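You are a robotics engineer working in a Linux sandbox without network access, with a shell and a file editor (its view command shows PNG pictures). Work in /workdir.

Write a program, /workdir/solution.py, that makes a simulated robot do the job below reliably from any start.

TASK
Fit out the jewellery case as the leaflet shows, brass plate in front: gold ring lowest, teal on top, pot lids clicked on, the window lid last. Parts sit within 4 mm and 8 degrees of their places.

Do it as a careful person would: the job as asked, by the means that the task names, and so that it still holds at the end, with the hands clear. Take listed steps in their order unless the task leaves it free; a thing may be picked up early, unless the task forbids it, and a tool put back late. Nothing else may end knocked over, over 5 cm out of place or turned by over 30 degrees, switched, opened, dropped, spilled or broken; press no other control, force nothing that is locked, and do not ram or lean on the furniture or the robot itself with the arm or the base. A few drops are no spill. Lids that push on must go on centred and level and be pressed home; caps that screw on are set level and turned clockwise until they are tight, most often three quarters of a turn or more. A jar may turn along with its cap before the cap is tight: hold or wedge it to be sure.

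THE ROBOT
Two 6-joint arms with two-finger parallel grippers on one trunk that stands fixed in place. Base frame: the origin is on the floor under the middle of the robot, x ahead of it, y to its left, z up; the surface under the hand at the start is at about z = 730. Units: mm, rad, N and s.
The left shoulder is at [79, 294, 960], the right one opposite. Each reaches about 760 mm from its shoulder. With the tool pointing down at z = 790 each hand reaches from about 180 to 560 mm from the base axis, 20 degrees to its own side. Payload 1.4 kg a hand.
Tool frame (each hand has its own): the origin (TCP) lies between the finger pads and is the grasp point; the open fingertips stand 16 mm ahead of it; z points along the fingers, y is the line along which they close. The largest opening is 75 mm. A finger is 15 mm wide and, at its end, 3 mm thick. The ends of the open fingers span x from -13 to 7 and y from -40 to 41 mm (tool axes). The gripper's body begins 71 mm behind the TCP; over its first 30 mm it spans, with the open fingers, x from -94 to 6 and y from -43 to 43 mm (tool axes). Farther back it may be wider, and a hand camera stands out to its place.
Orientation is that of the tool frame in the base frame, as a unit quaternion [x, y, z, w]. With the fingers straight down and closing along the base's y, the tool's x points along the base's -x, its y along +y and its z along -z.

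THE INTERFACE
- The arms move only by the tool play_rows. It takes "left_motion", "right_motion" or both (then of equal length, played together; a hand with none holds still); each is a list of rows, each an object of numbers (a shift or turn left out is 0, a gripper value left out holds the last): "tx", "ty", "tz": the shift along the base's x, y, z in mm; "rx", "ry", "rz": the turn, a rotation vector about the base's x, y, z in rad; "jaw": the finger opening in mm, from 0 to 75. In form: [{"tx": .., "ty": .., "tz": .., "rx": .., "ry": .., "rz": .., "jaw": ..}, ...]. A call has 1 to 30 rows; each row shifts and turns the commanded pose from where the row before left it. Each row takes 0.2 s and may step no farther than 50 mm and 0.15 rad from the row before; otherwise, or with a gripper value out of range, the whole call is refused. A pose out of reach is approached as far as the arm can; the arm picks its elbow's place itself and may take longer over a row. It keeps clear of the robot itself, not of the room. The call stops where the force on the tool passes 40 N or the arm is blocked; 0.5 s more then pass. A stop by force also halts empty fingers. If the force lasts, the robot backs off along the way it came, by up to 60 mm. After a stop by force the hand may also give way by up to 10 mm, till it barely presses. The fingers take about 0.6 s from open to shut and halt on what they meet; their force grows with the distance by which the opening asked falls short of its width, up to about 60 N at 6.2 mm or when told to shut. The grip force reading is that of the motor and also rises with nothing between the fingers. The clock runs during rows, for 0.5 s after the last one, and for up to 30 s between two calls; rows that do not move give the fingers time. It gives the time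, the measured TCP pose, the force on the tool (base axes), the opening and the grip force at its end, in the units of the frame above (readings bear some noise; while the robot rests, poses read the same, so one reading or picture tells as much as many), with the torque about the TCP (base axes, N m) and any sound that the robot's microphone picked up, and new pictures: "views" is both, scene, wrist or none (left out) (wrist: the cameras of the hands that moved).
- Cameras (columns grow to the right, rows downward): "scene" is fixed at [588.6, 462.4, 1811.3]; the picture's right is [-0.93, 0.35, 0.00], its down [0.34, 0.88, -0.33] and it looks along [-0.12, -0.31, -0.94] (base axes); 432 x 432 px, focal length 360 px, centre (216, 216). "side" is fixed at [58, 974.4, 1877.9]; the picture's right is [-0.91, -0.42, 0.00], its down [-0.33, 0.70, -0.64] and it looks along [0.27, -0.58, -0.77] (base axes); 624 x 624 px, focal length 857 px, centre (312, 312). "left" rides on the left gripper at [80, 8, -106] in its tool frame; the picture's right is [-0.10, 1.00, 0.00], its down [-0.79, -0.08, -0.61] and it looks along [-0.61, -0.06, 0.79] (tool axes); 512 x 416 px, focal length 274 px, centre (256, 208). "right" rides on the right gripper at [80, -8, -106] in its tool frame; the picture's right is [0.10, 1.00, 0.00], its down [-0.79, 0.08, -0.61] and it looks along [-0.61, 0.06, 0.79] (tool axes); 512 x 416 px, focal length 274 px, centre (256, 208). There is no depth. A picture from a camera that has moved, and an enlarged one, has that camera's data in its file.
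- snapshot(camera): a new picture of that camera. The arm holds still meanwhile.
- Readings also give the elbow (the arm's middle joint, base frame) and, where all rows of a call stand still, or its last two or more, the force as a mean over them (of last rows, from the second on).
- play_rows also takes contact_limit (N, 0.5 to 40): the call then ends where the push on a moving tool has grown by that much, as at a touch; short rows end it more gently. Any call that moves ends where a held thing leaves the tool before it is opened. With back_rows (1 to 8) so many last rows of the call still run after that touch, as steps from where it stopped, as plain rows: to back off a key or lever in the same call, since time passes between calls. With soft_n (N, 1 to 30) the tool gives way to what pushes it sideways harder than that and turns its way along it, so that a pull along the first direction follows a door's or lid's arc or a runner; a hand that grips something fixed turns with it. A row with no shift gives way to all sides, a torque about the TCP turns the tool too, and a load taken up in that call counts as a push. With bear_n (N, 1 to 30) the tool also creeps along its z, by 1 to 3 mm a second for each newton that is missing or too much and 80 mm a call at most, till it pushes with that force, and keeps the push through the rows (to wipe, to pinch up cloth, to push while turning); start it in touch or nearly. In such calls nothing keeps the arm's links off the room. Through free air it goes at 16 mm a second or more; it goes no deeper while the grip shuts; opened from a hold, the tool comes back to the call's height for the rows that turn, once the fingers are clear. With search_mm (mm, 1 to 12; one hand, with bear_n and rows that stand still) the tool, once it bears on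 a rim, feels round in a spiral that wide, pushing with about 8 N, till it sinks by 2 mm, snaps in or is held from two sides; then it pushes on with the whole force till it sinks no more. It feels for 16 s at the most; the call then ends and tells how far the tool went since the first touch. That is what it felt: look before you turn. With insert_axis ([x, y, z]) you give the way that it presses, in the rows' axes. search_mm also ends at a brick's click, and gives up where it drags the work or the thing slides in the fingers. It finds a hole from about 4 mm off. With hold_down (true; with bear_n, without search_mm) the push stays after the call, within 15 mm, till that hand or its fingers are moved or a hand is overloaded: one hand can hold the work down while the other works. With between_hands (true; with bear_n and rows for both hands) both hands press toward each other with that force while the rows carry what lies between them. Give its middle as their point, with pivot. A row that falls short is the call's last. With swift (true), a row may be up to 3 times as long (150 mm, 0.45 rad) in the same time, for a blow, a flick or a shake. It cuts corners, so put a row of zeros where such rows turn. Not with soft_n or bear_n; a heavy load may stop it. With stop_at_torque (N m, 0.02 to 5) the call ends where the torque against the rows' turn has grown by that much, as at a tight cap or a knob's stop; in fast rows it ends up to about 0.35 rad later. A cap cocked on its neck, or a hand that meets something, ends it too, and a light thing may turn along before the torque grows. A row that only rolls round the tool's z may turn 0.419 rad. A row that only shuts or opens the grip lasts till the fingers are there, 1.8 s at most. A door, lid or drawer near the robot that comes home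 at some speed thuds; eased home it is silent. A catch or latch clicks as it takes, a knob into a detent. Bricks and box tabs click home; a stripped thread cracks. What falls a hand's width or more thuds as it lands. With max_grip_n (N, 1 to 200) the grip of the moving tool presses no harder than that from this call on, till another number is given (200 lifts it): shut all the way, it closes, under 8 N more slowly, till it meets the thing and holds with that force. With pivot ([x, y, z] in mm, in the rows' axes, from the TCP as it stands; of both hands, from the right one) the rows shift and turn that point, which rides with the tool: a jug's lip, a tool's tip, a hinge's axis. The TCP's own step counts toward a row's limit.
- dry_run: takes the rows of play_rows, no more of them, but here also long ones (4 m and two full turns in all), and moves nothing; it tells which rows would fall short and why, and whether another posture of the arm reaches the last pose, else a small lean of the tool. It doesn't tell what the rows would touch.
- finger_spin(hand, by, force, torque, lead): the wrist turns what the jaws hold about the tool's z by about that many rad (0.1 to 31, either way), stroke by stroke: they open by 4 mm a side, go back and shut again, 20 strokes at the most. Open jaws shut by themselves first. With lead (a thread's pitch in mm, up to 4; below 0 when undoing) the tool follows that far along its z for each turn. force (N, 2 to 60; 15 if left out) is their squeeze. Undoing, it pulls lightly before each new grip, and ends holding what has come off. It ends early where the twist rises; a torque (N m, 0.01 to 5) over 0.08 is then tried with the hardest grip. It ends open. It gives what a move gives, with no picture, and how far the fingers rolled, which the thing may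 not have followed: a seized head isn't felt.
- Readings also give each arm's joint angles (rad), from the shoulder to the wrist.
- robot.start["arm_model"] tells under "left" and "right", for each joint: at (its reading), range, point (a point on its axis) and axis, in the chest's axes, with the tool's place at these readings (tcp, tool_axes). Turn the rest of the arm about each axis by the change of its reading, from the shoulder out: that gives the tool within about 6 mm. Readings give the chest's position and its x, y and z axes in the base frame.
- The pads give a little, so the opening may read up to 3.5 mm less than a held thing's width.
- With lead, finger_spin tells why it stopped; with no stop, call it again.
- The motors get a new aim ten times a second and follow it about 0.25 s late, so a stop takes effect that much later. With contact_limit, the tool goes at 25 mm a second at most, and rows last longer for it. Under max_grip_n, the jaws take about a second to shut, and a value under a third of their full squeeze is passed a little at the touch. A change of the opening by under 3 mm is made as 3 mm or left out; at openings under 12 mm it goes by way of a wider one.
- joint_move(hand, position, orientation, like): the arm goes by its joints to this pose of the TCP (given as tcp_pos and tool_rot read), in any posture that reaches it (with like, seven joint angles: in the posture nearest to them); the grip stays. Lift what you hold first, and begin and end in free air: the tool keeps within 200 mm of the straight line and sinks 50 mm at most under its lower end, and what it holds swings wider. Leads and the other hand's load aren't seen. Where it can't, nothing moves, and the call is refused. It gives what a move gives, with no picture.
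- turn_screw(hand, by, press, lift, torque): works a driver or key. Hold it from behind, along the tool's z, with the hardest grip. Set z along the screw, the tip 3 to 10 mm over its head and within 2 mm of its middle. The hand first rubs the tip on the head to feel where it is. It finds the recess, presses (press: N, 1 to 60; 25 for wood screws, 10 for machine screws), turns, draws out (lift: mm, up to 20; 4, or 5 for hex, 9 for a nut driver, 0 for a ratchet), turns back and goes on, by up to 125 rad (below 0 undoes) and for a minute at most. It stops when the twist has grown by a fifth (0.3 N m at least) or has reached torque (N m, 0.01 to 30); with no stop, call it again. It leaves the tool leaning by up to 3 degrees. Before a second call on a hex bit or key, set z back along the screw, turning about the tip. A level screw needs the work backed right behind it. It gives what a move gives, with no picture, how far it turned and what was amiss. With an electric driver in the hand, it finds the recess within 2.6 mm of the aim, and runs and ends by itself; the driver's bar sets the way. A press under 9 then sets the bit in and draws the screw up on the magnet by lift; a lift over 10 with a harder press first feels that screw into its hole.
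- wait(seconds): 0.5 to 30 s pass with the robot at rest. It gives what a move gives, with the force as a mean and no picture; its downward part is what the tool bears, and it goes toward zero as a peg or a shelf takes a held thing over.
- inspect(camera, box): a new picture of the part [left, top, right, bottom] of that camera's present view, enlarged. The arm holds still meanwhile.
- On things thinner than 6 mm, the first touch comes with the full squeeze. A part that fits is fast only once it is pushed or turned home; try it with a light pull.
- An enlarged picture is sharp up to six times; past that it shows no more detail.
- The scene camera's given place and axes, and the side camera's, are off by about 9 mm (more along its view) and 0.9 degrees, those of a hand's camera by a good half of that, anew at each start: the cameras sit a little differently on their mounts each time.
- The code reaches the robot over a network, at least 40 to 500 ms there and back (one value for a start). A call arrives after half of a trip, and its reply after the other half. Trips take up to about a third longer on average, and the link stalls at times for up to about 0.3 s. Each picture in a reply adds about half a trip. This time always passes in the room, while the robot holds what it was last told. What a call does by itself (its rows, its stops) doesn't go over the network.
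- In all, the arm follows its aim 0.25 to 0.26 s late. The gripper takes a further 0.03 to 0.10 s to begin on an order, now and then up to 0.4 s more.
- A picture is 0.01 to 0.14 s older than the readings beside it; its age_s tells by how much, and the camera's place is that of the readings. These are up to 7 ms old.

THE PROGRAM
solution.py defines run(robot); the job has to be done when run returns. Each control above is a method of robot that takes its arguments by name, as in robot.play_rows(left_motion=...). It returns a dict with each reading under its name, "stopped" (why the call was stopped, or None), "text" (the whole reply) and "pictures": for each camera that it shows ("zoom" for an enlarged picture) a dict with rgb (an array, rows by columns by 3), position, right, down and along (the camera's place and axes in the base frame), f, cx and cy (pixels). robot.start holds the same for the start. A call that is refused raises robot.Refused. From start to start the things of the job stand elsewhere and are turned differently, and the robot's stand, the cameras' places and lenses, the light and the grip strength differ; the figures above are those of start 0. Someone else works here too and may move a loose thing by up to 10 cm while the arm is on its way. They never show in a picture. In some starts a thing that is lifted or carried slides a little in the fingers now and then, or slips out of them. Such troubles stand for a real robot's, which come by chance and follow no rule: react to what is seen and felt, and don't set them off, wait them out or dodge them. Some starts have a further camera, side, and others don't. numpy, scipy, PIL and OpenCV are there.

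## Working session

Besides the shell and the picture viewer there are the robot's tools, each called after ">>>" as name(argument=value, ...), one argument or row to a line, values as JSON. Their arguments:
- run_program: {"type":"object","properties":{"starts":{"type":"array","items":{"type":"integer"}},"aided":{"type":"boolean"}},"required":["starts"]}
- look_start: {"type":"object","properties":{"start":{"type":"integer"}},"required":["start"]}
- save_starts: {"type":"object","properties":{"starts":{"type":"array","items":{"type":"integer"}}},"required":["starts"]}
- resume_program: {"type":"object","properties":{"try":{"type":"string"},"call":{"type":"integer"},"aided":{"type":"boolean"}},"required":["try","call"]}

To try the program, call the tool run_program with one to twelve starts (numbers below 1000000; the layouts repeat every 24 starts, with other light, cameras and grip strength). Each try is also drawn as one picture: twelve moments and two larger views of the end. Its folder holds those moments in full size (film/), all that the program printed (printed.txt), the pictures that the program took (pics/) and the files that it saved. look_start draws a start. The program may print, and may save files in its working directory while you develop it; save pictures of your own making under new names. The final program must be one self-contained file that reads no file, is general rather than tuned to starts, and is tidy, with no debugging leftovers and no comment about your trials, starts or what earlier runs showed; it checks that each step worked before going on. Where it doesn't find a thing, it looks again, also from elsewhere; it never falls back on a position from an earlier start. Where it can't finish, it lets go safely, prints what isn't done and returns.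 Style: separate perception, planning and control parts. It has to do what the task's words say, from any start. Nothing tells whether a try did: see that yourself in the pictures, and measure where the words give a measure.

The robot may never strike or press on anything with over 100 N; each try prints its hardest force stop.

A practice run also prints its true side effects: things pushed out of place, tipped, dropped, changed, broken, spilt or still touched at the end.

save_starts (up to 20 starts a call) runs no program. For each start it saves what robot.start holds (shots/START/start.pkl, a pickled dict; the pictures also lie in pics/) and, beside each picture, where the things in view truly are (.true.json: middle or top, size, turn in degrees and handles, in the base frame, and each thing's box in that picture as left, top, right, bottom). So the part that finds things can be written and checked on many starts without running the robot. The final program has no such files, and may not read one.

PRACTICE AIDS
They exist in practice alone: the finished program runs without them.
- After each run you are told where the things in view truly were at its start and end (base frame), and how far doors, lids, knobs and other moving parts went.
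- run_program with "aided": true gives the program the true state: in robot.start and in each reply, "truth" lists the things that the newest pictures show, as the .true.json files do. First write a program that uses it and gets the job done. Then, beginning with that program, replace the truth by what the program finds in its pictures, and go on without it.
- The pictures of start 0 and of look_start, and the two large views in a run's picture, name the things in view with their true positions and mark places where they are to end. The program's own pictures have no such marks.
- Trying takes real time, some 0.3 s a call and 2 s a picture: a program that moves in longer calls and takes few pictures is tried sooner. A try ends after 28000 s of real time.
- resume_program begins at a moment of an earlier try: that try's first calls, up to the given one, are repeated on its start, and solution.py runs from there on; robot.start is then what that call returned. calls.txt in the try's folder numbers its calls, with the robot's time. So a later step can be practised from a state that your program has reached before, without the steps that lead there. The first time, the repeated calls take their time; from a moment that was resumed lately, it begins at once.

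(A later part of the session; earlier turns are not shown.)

View /workdir/tmp/scene0.png

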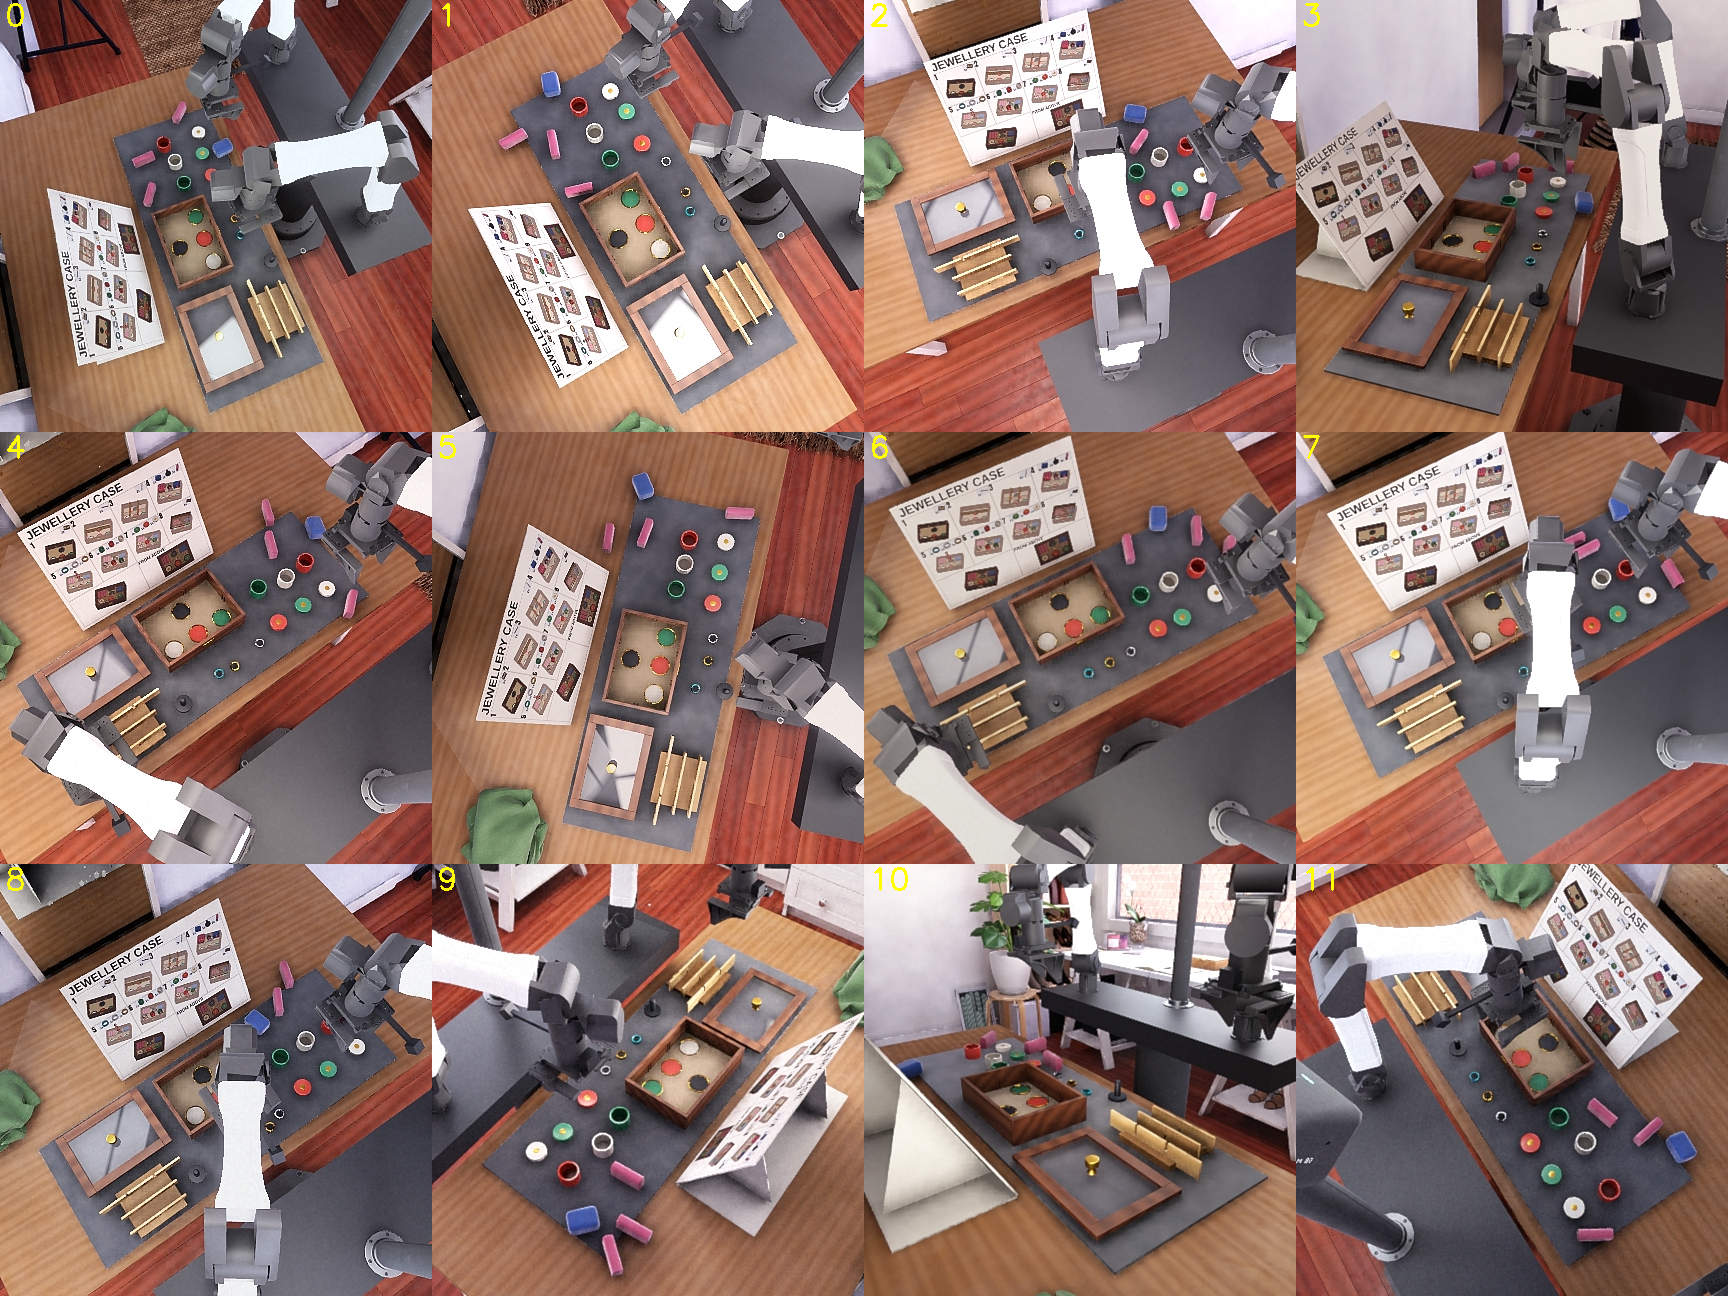

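View /workdir/tmp/scene1.png

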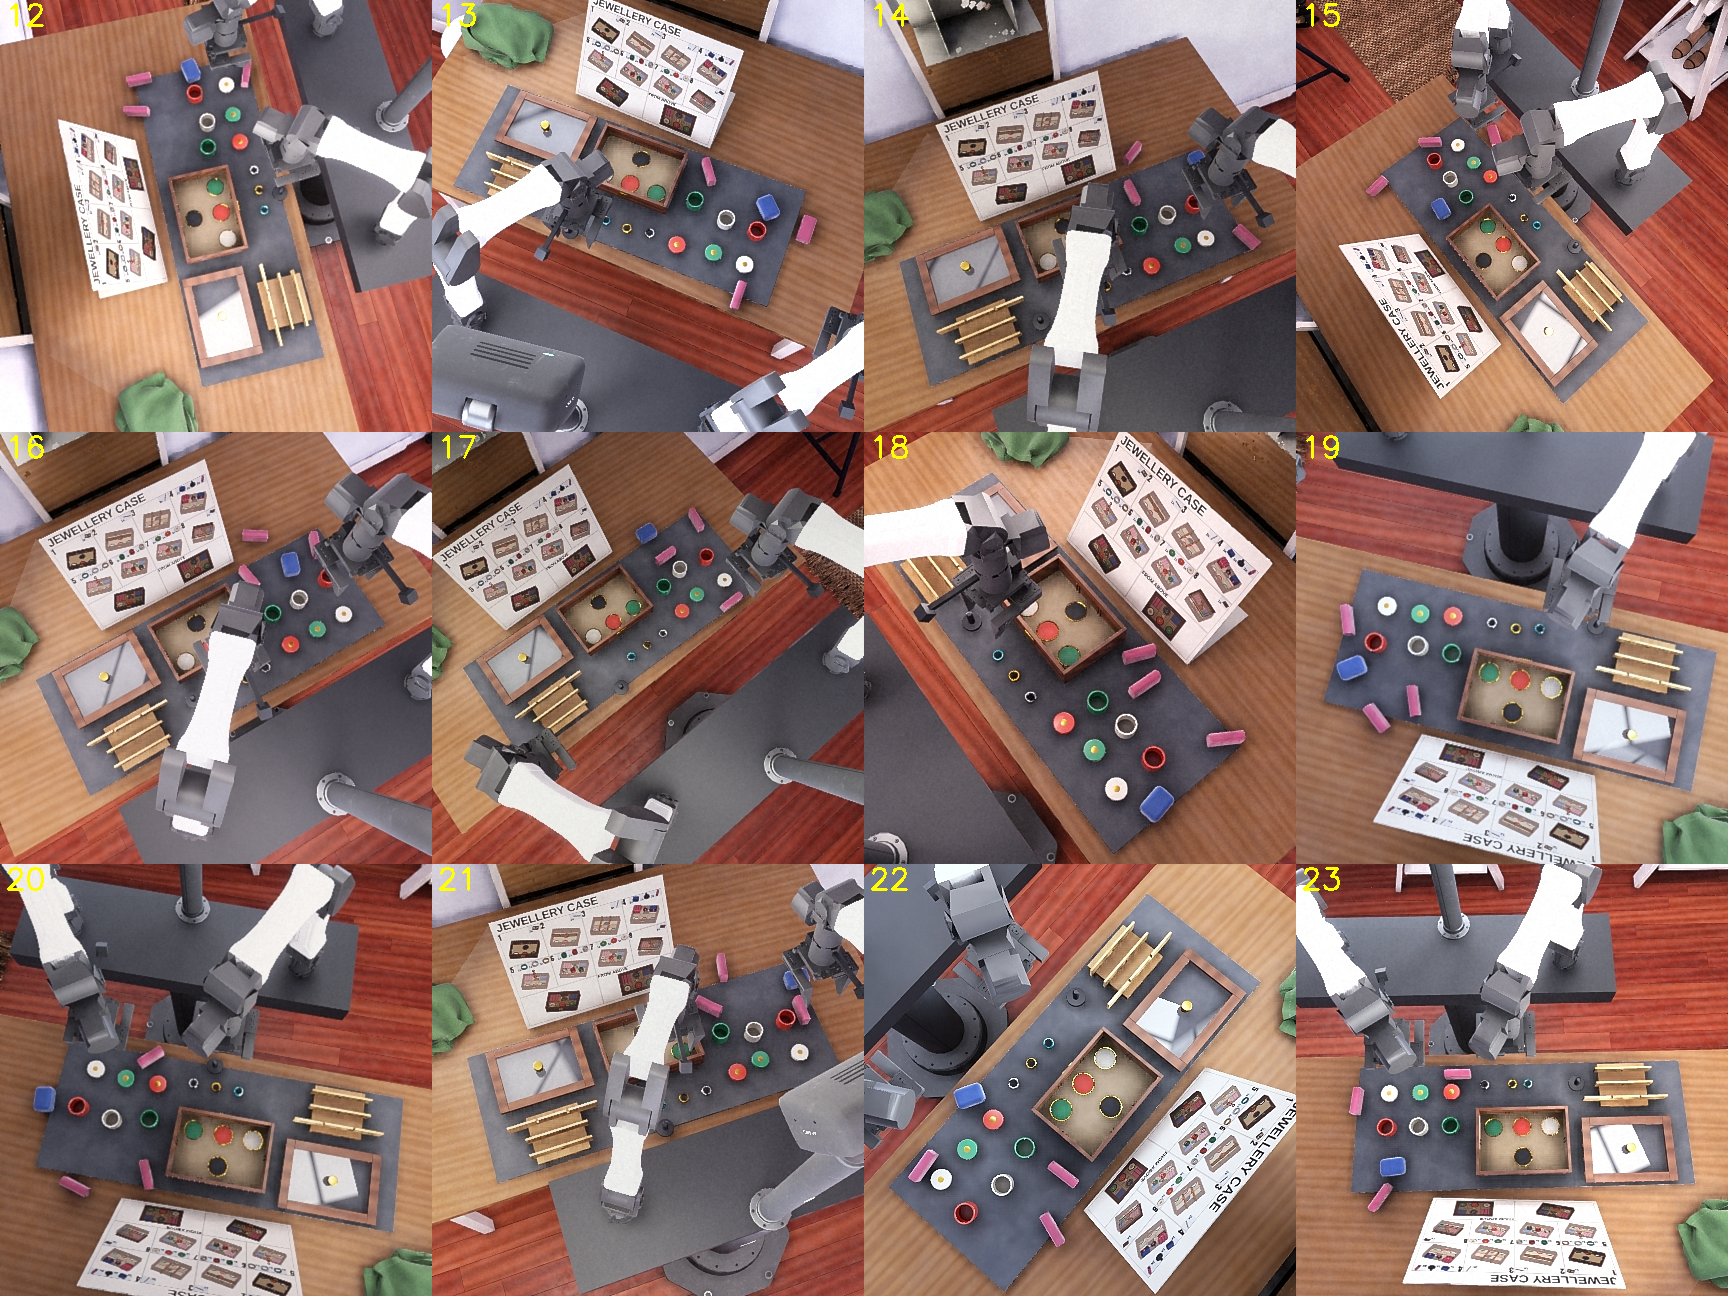

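```bash
cd /workdir; cat > tmp/tab.py <<'E'
import json,collections,numpy as np
T=collections.defaultdict(list)
for s in range(24):
    seen={}
    for c in ('scene','side','left','right'):
        for t in json.load(open(f'shots/{s}/pics/000_{c}.true.json'))['things']:
            seen[(t['name'],tuple(t['centre']))]=t
    for (n,c),t in seen.items(): T[n].append((s,c,t['yaw'],t['size'],t['tilt'],[k for k in t if k not in('name','centre','size','yaw','tilt','foot_top_z','box')]))
for n,l in T.items():
    a=np.array([x[1] for x in l])
    print(n,len(l),a.min(0),a.max(0),set(tuple(x[3]) for x in l), set(x[4] for x in l))
    print('   ',' '.join(f"{x[0]}:({x[1][0]:.0f},{x[1][1]:.0f},{x[2]:.0f})" for x in l))
E
python3 tmp/tab.py
cat > solution.py <<'E'
import numpy as np, cv2
def run(robot):
    def save(r,name):
        cv2.imwrite(name+'.png', r['pictures']['zoom']['rgb'][:,:,::-1])
    p=robot.start['pictures']
    def proj(c,P):
        d=np.array(P)-c['position']; z=d@c['along']
        return np.array([c['cx']+c['f']*(d@c['right'])/z, c['cy']+c['f']*(d@c['down'])/z])
    for cam in ('scene','side'):
        for i,P in enumerate([(800,170,850),(540,170,760),(385,447,760),(560,450,755),(430,-100,745),(360,200,745)]):
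            u=proj(p[cam],P)
            d=np.linalg.norm(np.array(P)-p[cam]['position'])
            h=(260 if i==0 else 150)*p[cam]['f']/d
            n=p[cam]['rgb'].shape[0]
            b=[int(max(0,u[0]-h)),int(max(0,u[1]-h)),int(min(n,u[0]+h)),int(min(n,u[1]+h))]
            try:
                r=robot.inspect(camera=cam,box=b)
                z=r['pictures']['zoom']
                print(cam,b,{k:(v if k!='rgb' else v.shape) for k,v in z.items()}, r['time'])
                save(r,f'z_{cam}_{i}')
            except robot.Refused as e: print(e)
    print(r['text'])
    print([m for m in dir(robot) if not m.startswith('_')])
E
```

```text
walnut jewellery case 24 [394.  30. 764.] [604. 227. 764.] {(240.0, 172.0, 56.0)} {0}
    0:(539,170,-89) 1:(544,30,-90) 2:(545,220,-90) 3:(494,68,-89) 4:(544,80,-90) 5:(594,130,-90) 6:(544,80,-90) 7:(438,168,-91) 8:(486,78,-89) 9:(394,130,-90) 10:(547,97,-91) 11:(436,227,-90) 12:(494,130,-90) 13:(593,123,-88) 14:(494,130,-90) 15:(496,216,-89) 16:(444,68,-90) 17:(594,88,-92) 18:(495,224,-89) 19:(604,118,-90) 20:(544,180,-90) 21:(443,108,-90) 22:(593,125,-89) 23:(538,176,-90)
long divider 24 [285. 310. 758.] [497. 507. 758.] {(223.0, 5.0, 34.0)} {0}
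    0:(425,448,-89) 1:(435,310,-90) 2:(435,500,-90) 3:(379,345,-89) 4:(435,360,-90) 5:(485,410,-90) 6:(435,360,-90) 7:(333,450,-91) 8:(371,355,-89) 9:(285,410,-90) 10:(440,378,-91) 11:(326,507,-90) 12:(385,410,-90) 13:(476,400,-88) 14:(385,410,-90) 15:(380,493,-89) 16:(333,347,-90) 17:(493,371,-92) 18:(383,502,-89) 19:(497,399,-90) 20:(435,460,-90) 21:(335,389,-90) 22:(480,404,-89) 23:(428,456,-90)
short divider 48 [205. 310. 758.] [457. 507. 758.] {(153.0, 5.0, 34.0)} {0}
    0:(385,447,-89) 0:(345,447,-89) 1:(395,310,-90) 1:(355,310,-90) 2:(395,500,-90) 2:(355,500,-90) 3:(339,345,-89) 3:(299,344,-89) 4:(395,360,-90) 4:(355,360,-90) 5:(445,410,-90) 5:(405,410,-90) 6:(395,360,-90) 6:(355,360,-90) 7:(293,450,-91) 7:(253,451,-91) 8:(331,355,-89) 8:(291,354,-89) 9:(245,410,-90) 9:(205,410,-90) 10:(400,379,-91) 10:(360,379,-91) 11:(286,507,-90) 11:(246,507,-90) 12:(345,410,-90) 12:(305,410,-90) 13:(436,399,-88) 13:(396,398,-88) 14:(345,410,-90) 14:(305,410,-90) 15:(340,492,-89) 15:(300,491,-89) 16:(293,347,-90) 16:(253,347,-90) 17:(453,372,-92) 17:(413,374,-92) 18:(343,502,-89) 18:(303,501,-89) 19:(457,399,-90) 19:(417,399,-90) 20:(395,460,-90) 20:(355,460,-90) 21:(295,389,-90) 21:(255,390,-90) 22:(440,403,-89) 22:(400,403,-89) 23:(388,456,-90) 23:(348,456,-90)
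pink ring roll 72 [ 246. -385.  740.] [763.  56. 754.] {(21.0, 71.0, 36.0)} {0, 5, 6, 7, 8, 9, 10, 90}
    0:(424,-281,137) 0:(612,-25,148) 0:(592,-152,-84) 1:(609,-271,162) 1:(609,-130,-107) 1:(693,-338,89) 2:(333,-4,-99) 2:(568,-24,34) 2:(316,-108,49) 3:(583,-282,144) 3:(522,-352,-10) 3:(375,-380,94) 4:(331,-298,-142) 4:(691,-301,64) 4:(600,-240,-115) 5:(763,-172,-175) 5:(436,-313,-80) 5:(670,-205,-8) 6:(592,-335,63) 6:(629,-147,-108) 6:(504,-385,54) 7:(479,-115,179) 7:(518,-93,-4) 7:(311,-278,86) 8:(582,-209,-121) 8:(459,-357,18) 8:(639,-280,-111) 9:(531,-310,55) 9:(531,-243,-81) 9:(450,-160,-85) 10:(332,-199,-78) 10:(419,-327,128) 10:(358,-69,176) 11:(475,6,13) 11:(300,-202,-121) 11:(535,-86,-82) 12:(600,-312,90) 12:(288,-258,160) 12:(627,-218,73) 13:(380,-253,-87) 13:(619,-357,-90) 13:(667,-61,-53) 14:(671,-145,31) 14:(549,-86,89) 14:(309,-312,-72) 15:(246,-103,-37) 15:(433,-212,54) 15:(657,-189,98) 16:(518,-336,70) 16:(525,-122,-82) 16:(632,-205,-33) 17:(376,-235,0) 17:(623,-172,-1) 17:(658,-331,-102) 18:(579,56,69) 18:(599,-194,-121) 18:(544,-5,-92) 19:(671,-116,-68) 19:(519,-323,-68) 19:(731,-192,-41) 20:(636,11,-65) 20:(694,-156,-16) 20:(338,-43,-135) 21:(408,-300,-94) 21:(595,-152,76) 21:(497,-77,133) 22:(651,-54,-86) 22:(410,-239,6) 22:(709,-156,73) 23:(674,-190,-126) 23:(351,3,1) 23:(422,-270,86)
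blue watch pillow 24 [ 268. -424.  752.] [723.   4. 754.] {(62.0, 44.0, 36.0)} {0, 9, 8, 7}
    0:(335,-99,-171) 1:(535,-424,-108) 2:(656,-55,56) 3:(268,-199,107) 4:(571,-379,157) 5:(704,-330,124) 6:(671,-261,149) 7:(539,-258,-15) 8:(565,-125,13) 9:(440,-291,50) 10:(684,-238,9) 11:(574,-154,-99) 12:(445,-304,100) 13:(631,-243,-135) 14:(565,-307,-178) 15:(541,4,-98) 16:(502,-243,160) 17:(723,-175,-96) 18:(403,-208,-170) 19:(629,-280,-54) 20:(497,-286,9) 21:(497,-326,85) 22:(383,-62,-119) 23:(598,-161,-84)
black ring post 24 [209. 112. 757.] [409. 358. 758.] {(44.0, 44.0, 44.0)} {0, 17}
    0:(336,305,-35) 1:(332,129,-153) 2:(337,347,86) 3:(280,204,-164) 4:(375,218,65) 5:(376,159,-2) 6:(354,206,-104) 7:(237,267,-155) 8:(321,230,87) 9:(209,252,171) 10:(344,178,52) 11:(282,335,108) 12:(279,112,170) 13:(365,214,144) 14:(316,278,104) 15:(289,358,-173) 16:(306,175,-179) 17:(381,194,155) 18:(336,345,-24) 19:(393,269,-160) 20:(328,127,106) 21:(226,139,96) 22:(409,266,106) 23:(381,331,128)
gold band ring 24 [235.  10. 740.] [444. 189. 740.] {(24.0, 24.0, 9.0)} {0}
    0:(388,141,149) 1:(372,10,-92) 2:(386,180,-90) 3:(336,24,-89) 4:(378,56,-65) 5:(435,90,-90) 6:(385,40,-90) 7:(259,138,4) 8:(315,14,-124) 9:(235,90,-90) 10:(387,59,-91) 11:(277,187,-90) 12:(335,90,-90) 13:(435,79,-88) 14:(335,90,-90) 15:(352,189,172) 16:(285,27,-90) 17:(434,53,-92) 18:(336,182,-89) 19:(444,79,-90) 20:(385,140,-90) 21:(283,69,-90) 22:(434,83,-89) 23:(379,153,159)
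silver band ring 24 [235. -87. 740.] [446. 127. 740.] {(24.0, 24.0, 9.0)} {0}
    0:(381,67,-89) 1:(374,-87,35) 2:(386,120,-90) 3:(337,-36,-89) 4:(390,-35,64) 5:(435,30,-90) 6:(385,-20,-90) 7:(277,70,-91) 8:(329,-25,-89) 9:(235,30,-90) 10:(387,-1,-91) 11:(277,127,-90) 12:(335,30,-90) 13:(446,18,-122) 14:(351,23,161) 15:(339,112,-89) 16:(285,-33,-90) 17:(432,-7,-92) 18:(337,122,-89) 19:(444,19,-90) 20:(385,80,-90) 21:(283,9,-90) 22:(435,23,-89) 23:(380,76,-90)
teal band ring 24 [235.  59. 740.] [452. 247. 740.] {(24.0, 24.0, 9.0)} {0}
    0:(392,197,89) 1:(388,59,100) 2:(386,240,-90) 3:(335,84,-89) 4:(385,100,-90) 5:(452,169,-122) 6:(385,100,-90) 7:(279,190,-91) 8:(326,95,-89) 9:(235,150,-90) 10:(388,119,-91) 11:(277,247,-90) 12:(335,150,-90) 13:(433,139,-88) 14:(335,150,-90) 15:(336,232,-89) 16:(285,87,-90) 17:(435,113,-92) 18:(336,242,-89) 19:(432,136,93) 20:(385,200,-90) 21:(284,129,-90) 22:(434,143,-89) 23:(379,196,-90)
white earring pot 24 [ 363. -245.  752.] [567. -31. 752.] {(44.0, 44.0, 32.0)} {0}
    0:(499,-106,-89) 1:(500,-245,-90) 2:(501,-55,-90) 3:(456,-208,-89) 4:(493,-206,100) 5:(550,-145,-90) 6:(500,-195,-90) 7:(390,-106,-91) 8:(447,-198,-89) 9:(363,-135,21) 10:(485,-159,1) 11:(399,-31,-122) 12:(434,-136,156) 13:(556,-153,-88) 14:(450,-145,-90) 15:(459,-60,-89) 16:(402,-207,-90) 17:(559,-178,-54) 18:(454,-52,-89) 19:(542,-139,50) 20:(517,-104,41) 21:(390,-159,-170) 22:(567,-156,62) 23:(495,-99,-90)
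red earring pot 24 [ 350. -330.  752.] [ 558. -137.  752.] {(44.0, 44.0, 32.0)} {0}
    0:(513,-181,179) 1:(500,-330,-90) 2:(501,-140,-90) 3:(458,-293,-89) 4:(500,-280,-90) 5:(552,-211,-71) 6:(500,-280,-90) 7:(380,-176,55) 8:(449,-283,-89) 9:(350,-230,-90) 10:(499,-262,-91) 11:(380,-144,-67) 12:(450,-230,-90) 13:(558,-238,-88) 14:(450,-230,-90) 15:(461,-145,-89) 16:(417,-310,-24) 17:(539,-270,-92) 18:(455,-137,-89) 19:(557,-242,-90) 20:(501,-195,90) 21:(397,-251,-90) 22:(547,-252,-86) 23:(496,-184,-90)
green earring pot 24 [ 350. -160.  752.] [572.  49. 752.] {(44.0, 44.0, 32.0)} {0}
    0:(498,-21,-89) 1:(500,-160,-90) 2:(482,27,84) 3:(454,-123,-89) 4:(512,-124,19) 5:(558,-73,-162) 6:(500,-110,-90) 7:(382,-1,-119) 8:(445,-113,-89) 9:(350,-60,-90) 10:(501,-92,-91) 11:(382,49,116) 12:(450,-60,-90) 13:(572,-59,106) 14:(450,-60,-90) 15:(457,25,-89) 16:(401,-122,-90) 17:(544,-100,-92) 18:(439,23,27) 19:(541,-54,-68) 20:(500,-10,-90) 21:(415,-77,104) 22:(551,-66,-89) 23:(495,-14,-90)
window lid 24 [420. 310. 755.] [632. 507. 755.] {(240.0, 170.0, 39.0)} {0}
    0:(560,450,-89) 1:(570,310,-90) 2:(570,500,-90) 3:(514,348,-89) 4:(570,360,-90) 5:(620,410,-90) 6:(570,360,-90) 7:(468,447,-91) 8:(506,358,-89) 9:(420,410,-90) 10:(575,377,-91) 11:(461,507,-90) 12:(520,410,-90) 13:(611,404,-88) 14:(520,410,-90) 15:(514,496,-89) 16:(468,348,-90) 17:(628,367,-92) 18:(518,504,-89) 19:(632,398,-90) 20:(570,460,-90) 21:(470,388,-90) 22:(615,405,-89) 23:(563,457,-90)
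```

>>> run_program(
  starts=[2],
)

```text
start 2: the program crashed; ended at 0 s after 1 calls; force stops 0; side effects: none; picture: runs/003_start2/film.png
truly, at the start (base frame, mm): walnut jewellery case middle [545.0, 220.0, 764.0], turned -90.0 degrees; long divider middle [435.0, 500.0, 758.0], turned -90.0 degrees; short divider middle [395.0, 500.0, 758.0], turned -90.0 degrees; short divider middle [355.0, 500.0, 758.0], turned -90.0 degrees; pink ring roll middle [333.0, -4.0, 754.0], turned -99.0 degrees; pink ring roll middle [568.0, -24.0, 754.0], turned 34.0 degrees; pink ring roll middle [316.0, -108.0, 753.0], turned 49.0 degrees; blue watch pillow middle [656.0, -55.0, 754.0], turned 56.0 degrees; black ring post middle [337.0, 347.0, 758.0], turned 86.0 degrees; gold band ring middle [386.0, 180.0, 740.0], turned -90.0 degrees; silver band ring middle [386.0, 120.0, 740.0], turned -90.0 degrees; teal band ring middle [386.0, 240.0, 740.0], turned -90.0 degrees; white earring pot middle [501.0, -55.0, 752.0], turned -90.0 degrees; red earring pot middle [501.0, -140.0, 752.0], turned -90.0 degrees; green earring pot middle [482.0, 27.0, 752.0], turned 84.0 degrees; window lid middle [570.0, 500.0, 755.0], turned -90.0 degrees
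truly, at the end (base frame, mm): walnut jewellery case middle [545.0, 220.0, 764.0], turned -90.0 degrees; long divider middle [435.0, 500.0, 758.0], turned -90.0 degrees; short divider middle [395.0, 500.0, 758.0], turned -90.0 degrees; short divider middle [355.0, 500.0, 758.0], turned -90.0 degrees; pink ring roll middle [333.0, -4.0, 754.0], turned -99.0 degrees; pink ring roll middle [568.0, -24.0, 754.0], turned 34.0 degrees; pink ring roll middle [316.0, -108.0, 753.0], turned 49.0 degrees; blue watch pillow middle [656.0, -55.0, 754.0], turned 56.0 degrees; black ring post middle [337.0, 347.0, 758.0], turned 86.0 degrees; gold band ring middle [386.0, 180.0, 740.0], turned -90.0 degrees; silver band ring middle [386.0, 120.0, 740.0], turned -90.0 degrees; teal band ring middle [386.0, 240.0, 740.0], turned -90.0 degrees; white earring pot middle [501.0, -55.0, 752.0], turned -90.0 degrees; red earring pot middle [501.0, -140.0, 752.0], turned -90.0 degrees; green earring pot middle [482.0, 27.0, 752.0], turned 84.0 degrees; window lid middle [570.0, 500.0, 755.0], turned -90.0 degrees
Traceback (most recent call last):
  File "solution.py", line 19, in run
    print(cam,b,{k:(v if k!='rgb' else v.shape) for k,v in z.items()}, r['time'])
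                                                                       ~^^^^^^^^
KeyError: 'time'
```

```bash
cd /workdir; sed -i "s/, r\['time'\])/, list(r))/" solution.py; ls -R runs
```

```text
runs:
003_start2

runs/003_start2:
calls.txt
film
film.png
pics
printed.txt
solution.py

runs/003_start2/film:
00_0s.png
01_0s.png
02_0s.png
03_0s.png
04_0s.png
05_0s.png
06_0s.png
07_0s.png
08_0s.png
09_0s.png
10_0s.png
11_0s.png

runs/003_start2/pics:
000_left.json
000_left.png
000_right.json
000_right.png
000_scene.json
000_scene.png
000_side.json
000_side.png
001_zoom.json
001_zoom.png
```

>>> run_program(
  starts=[8],
)

```text
start 8: the program ran to its end; ended at 5 s after 12 calls; force stops 0; side effects: none; picture: runs/004_start8/film.png
truly, at the start (base frame, mm): walnut jewellery case middle [486.0, 78.0, 764.0], turned -89.0 degrees; long divider middle [371.0, 355.0, 758.0], turned -89.0 degrees; short divider middle [331.0, 355.0, 758.0], turned -89.0 degrees; short divider middle [291.0, 354.0, 758.0], turned -89.0 degrees; pink ring roll middle [582.0, -209.0, 754.0], turned -121.0 degrees; pink ring roll middle [459.0, -357.0, 754.0], turned 18.0 degrees; pink ring roll middle [639.0, -280.0, 751.0], turned -111.0 degrees; blue watch pillow middle [565.0, -125.0, 754.0], turned 13.0 degrees; black ring post middle [321.0, 230.0, 758.0], turned 87.0 degrees; gold band ring middle [315.0, 14.0, 740.0], turned -124.0 degrees; silver band ring middle [329.0, -25.0, 740.0], turned -89.0 degrees; teal band ring middle [326.0, 95.0, 740.0], turned -89.0 degrees; white earring pot middle [447.0, -198.0, 752.0], turned -89.0 degrees; red earring pot middle [449.0, -283.0, 752.0], turned -89.0 degrees; green earring pot middle [445.0, -113.0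, 752.0], turned -89.0 degrees; window lid middle [506.0, 358.0, 755.0], turned -89.0 degrees
truly, at the end (base frame, mm): walnut jewellery case middle [486.0, 78.0, 764.0], turned -89.0 degrees; long divider middle [371.0, 355.0, 758.0], turned -89.0 degrees; short divider middle [331.0, 355.0, 758.0], turned -89.0 degrees; short divider middle [291.0, 354.0, 758.0], turned -89.0 degrees; pink ring roll middle [582.0, -209.0, 754.0], turned -121.0 degrees; pink ring roll middle [459.0, -357.0, 754.0], turned 18.0 degrees; pink ring roll middle [639.0, -280.0, 751.0], turned -111.0 degrees; blue watch pillow middle [565.0, -125.0, 754.0], turned 13.0 degrees; black ring post middle [321.0, 230.0, 758.0], turned 87.0 degrees; gold band ring middle [315.0, 14.0, 740.0], turned -124.0 degrees; silver band ring middle [329.0, -25.0, 740.0], turned -89.0 degrees; teal band ring middle [326.0, 95.0, 740.0], turned -89.0 degrees; white earring pot middle [447.0, -198.0, 752.0], turned -89.0 degrees; red earring pot middle [449.0, -283.0, 752.0], turned -89.0 degrees; green earring pot middle [445.0, -113.0, 752.0], turned -89.0 degrees; window lid middle [506.0, 358.0, 755.0], turned -89.0 degrees
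  ]), 'down': array([-0.7906,  0.5264, -0.3129]), 'along': array([ 0.2605, -0.1734, -0.9498]), 'f': 1583.0, 'cx': 315.8, 'cy': -29.0, 'age_s': 0.087, 'rgb': (432, 432, 3)} ['stopped', 'text', '3.63 times; it has an f, cx and cy of its own', 'pictures']
side [0, 113, 291, 425] {'position': array([ -21.7, 1105.8, 1554.1]), 'right': array([-0.8837, -0.468 ,  0.    ]), 'down': array([-0.2549,  0.4812, -0.8387]), 'along': array([ 0.3925, -0.7412, -0.5446]), 'f': 1714.4, 'cx': 624.0, 'cy': 398.0, 'age_s': 0.099, 'rgb': (624, 624, 3)} ['stopped', 'text', '2.00 times; it has an f, cx and cy of its own', 'pictures']
side [179, 262, 370, 453] {'position': array([ -21.7, 1105.8, 1554.1]), 'right': array([-0.8837, -0.468 ,  0.    ]), 'down': array([-0.2549,  0.4812, -0.8387]), 'along': array([ 0.3925, -0.7412, -0.5446]), 'f': 2800.5, 'cx': 434.5, 'cy': 163.4, 'age_s': 0.071, 'rgb': (624, 624, 3)} ['stopped', 'text', '3.27 times; it has an f, cx and cy of its own', 'pictures']
side [155, 390, 387, 622] {'position': array([ -21.7, 1105.8, 1554.1]), 'right': array([-0.8837, -0.468 ,  0.    ]), 'down': array([-0.2549,  0.4812, -0.8387]), 'along': array([ 0.3925, -0.7412, -0.5446]), 'f': 2305.6, 'cx': 422.3, 'cy': -209.8, 'age_s': 0.093, 'rgb': (624, 624, 3)} ['stopped', 'text', '2.69 times; it has an f, cx and cy of its own', 'pictures']
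side [49, 357, 265, 574] {'position': array([ -21.7, 1105.8, 1554.1]), 'right': array([-0.8837, -0.468 ,  0.    ]), 'down': array([-0.2549,  0.4812, -0.8387]), 'along': array([ 0.3925, -0.7412, -0.5446]), 'f': 2465.0, 'cx': 757.7, 'cy': -129.4, 'age_s': 0.105, 'rgb': (624, 624, 3)} ['stopped', 'text', '2.88 times; it has an f, cx and cy of its own', 'pictures']
side [321, 217, 490, 387] {'position': array([ -21.7, 1105.8, 1554.1]), 'right': array([-0.8837, -0.468 ,  0.    ]), 'down': array([-0.2549,  0.4812, -0.8387]), 'along': array([ 0.3925, -0.7412, -0.5446]), 'f': 3146.5, 'cx': -31.2, 'cy': 348.7, 'age_s': 0.108, 'rgb': (624, 624, 3)} ['stopped', 'text', '3.67 times; it has an f, cx and cy of its own', 'pictures']
side [269, 309, 471, 511] {'position': array([ -21.7, 1105.8, 1554.1]), 'right': array([-0.8837, -0.468 ,  0.    ]), 'down': array([-0.2549,  0.4812, -0.8387]), 'along': array([ 0.3925, -0.7412, -0.5446]), 'f': 2648.0, 'cx': 132.8, 'cy': 9.3, 'age_s': 0.08, 'rgb': (624, 624, 3)} ['stopped', 'text', '3.09 times; it has an f, cx and cy of its own', 'pictures']
3.09 times; it has an f, cx and cy of its own
['Refused', 'start']
```

```bash
cd /workdir; ls runs/004_start8 runs/004_start8/pics; cat runs/004_start8/calls.txt
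```

```text
runs/004_start8:
calls.txt
film
film.png
pics
printed.txt
solution.py
z_scene_0.png
z_scene_1.png
z_scene_2.png
z_scene_3.png
z_scene_4.png
z_scene_5.png
z_side_0.png
z_side_1.png
z_side_2.png
z_side_3.png
z_side_4.png
z_side_5.png

runs/004_start8/pics:
000_left.json
000_left.png
000_right.json
000_right.png
000_scene.json
000_scene.png
000_side.json
000_side.png
001_zoom.json
001_zoom.png
002_zoom.json
002_zoom.png
003_zoom.json
003_zoom.png
004_zoom.json
004_zoom.png
005_zoom.json
005_zoom.png
006_zoom.json
006_zoom.png
007_zoom.json
007_zoom.png
008_zoom.json
008_zoom.png
009_zoom.json
009_zoom.png
010_zoom.json
010_zoom.png
011_zoom.json
011_zoom.png
012_zoom.json
012_zoom.png
1 0.2 s inspect
2 0.6 s inspect
3 1.1 s inspect
4 1.5 s inspect
5 1.9 s inspect
6 2.3 s inspect
7 2.7 s inspect
8 3.2 s inspect
9 3.7 s inspect
10 4.2 s inspect
11 4.6 s inspect
12 5.1 s inspect
```

View /workdir/runs/004_start8/film.png

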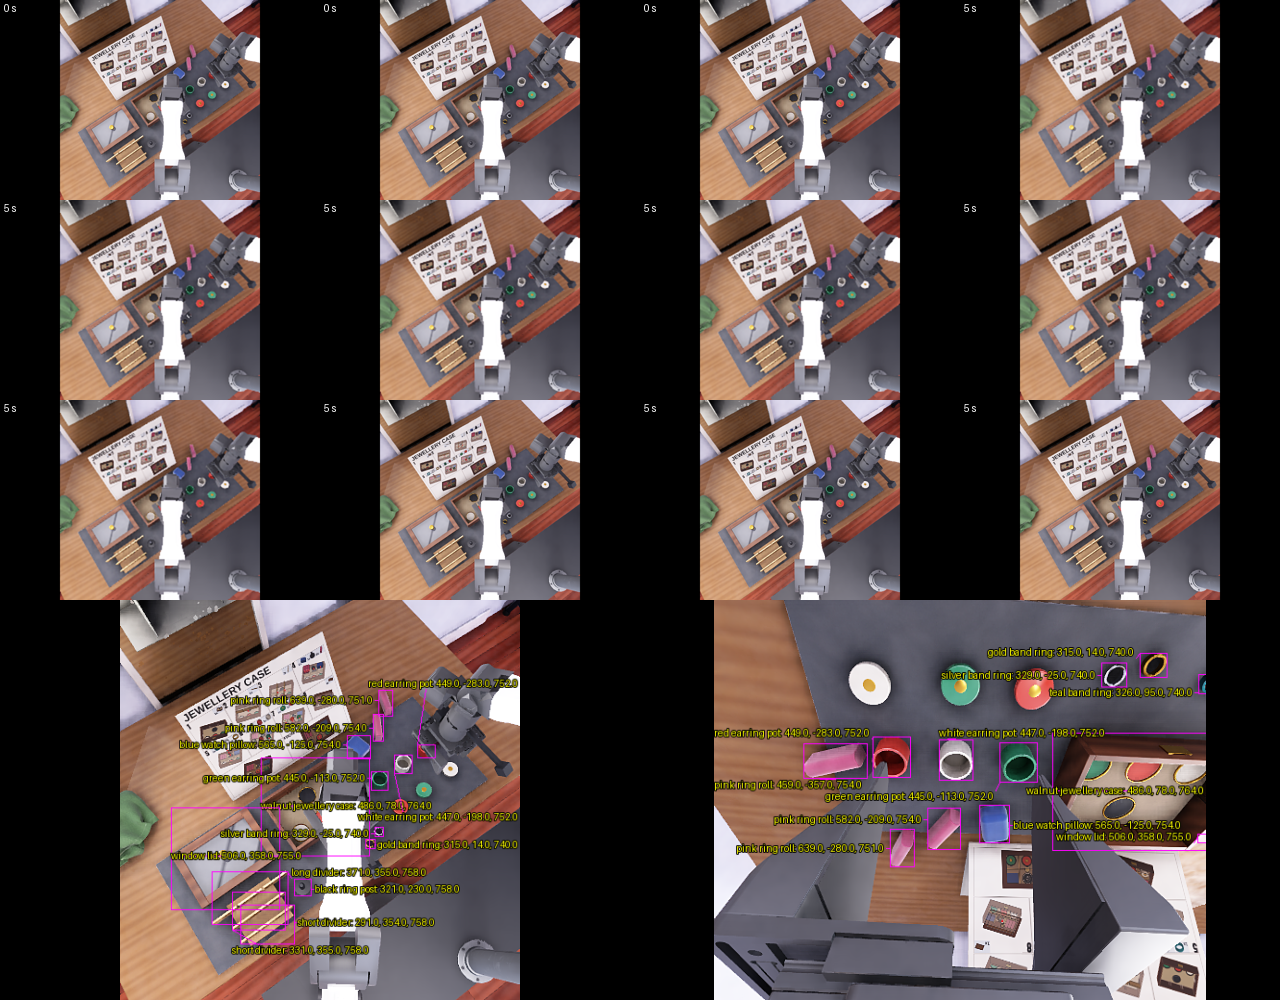

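```bash
cd /workdir; cat > tmp/mont.py <<'E'
import sys,cv2,numpy as np
out=sys.argv[1]; cols=int(sys.argv[2]); w=int(sys.argv[3]); fs=sys.argv[4:]
ims=[]
for f in fs:
    im=cv2.imread(f); h=int(round(im.shape[0]*w/im.shape[1]))
    im=cv2.resize(im,(w,h),interpolation=cv2.INTER_CUBIC if w>im.shape[1] else cv2.INTER_AREA)
    cv2.putText(im,f.split('/')[-1][:-4],(4,16),0,0.5,(0,255,255),1)
    ims.append(im)
H=max(i.shape[0] for i in ims)
ims=[np.pad(i,((0,H-i.shape[0]),(0,0),(0,0))) for i in ims]
while len(ims)%cols: ims.append(np.zeros_like(ims[0]))
cv2.imwrite(out,np.vstack([np.hstack(ims[i:i+cols]) for i in range(0,len(ims),cols)]))
E
python3 tmp/mont.py tmp/m.png 3 624 runs/004_start8/z_side_*.png; python3 tmp/mont.py tmp/m2.png 3 600 runs/004_start8/z_scene_*.png
```

```text
(no output)
```

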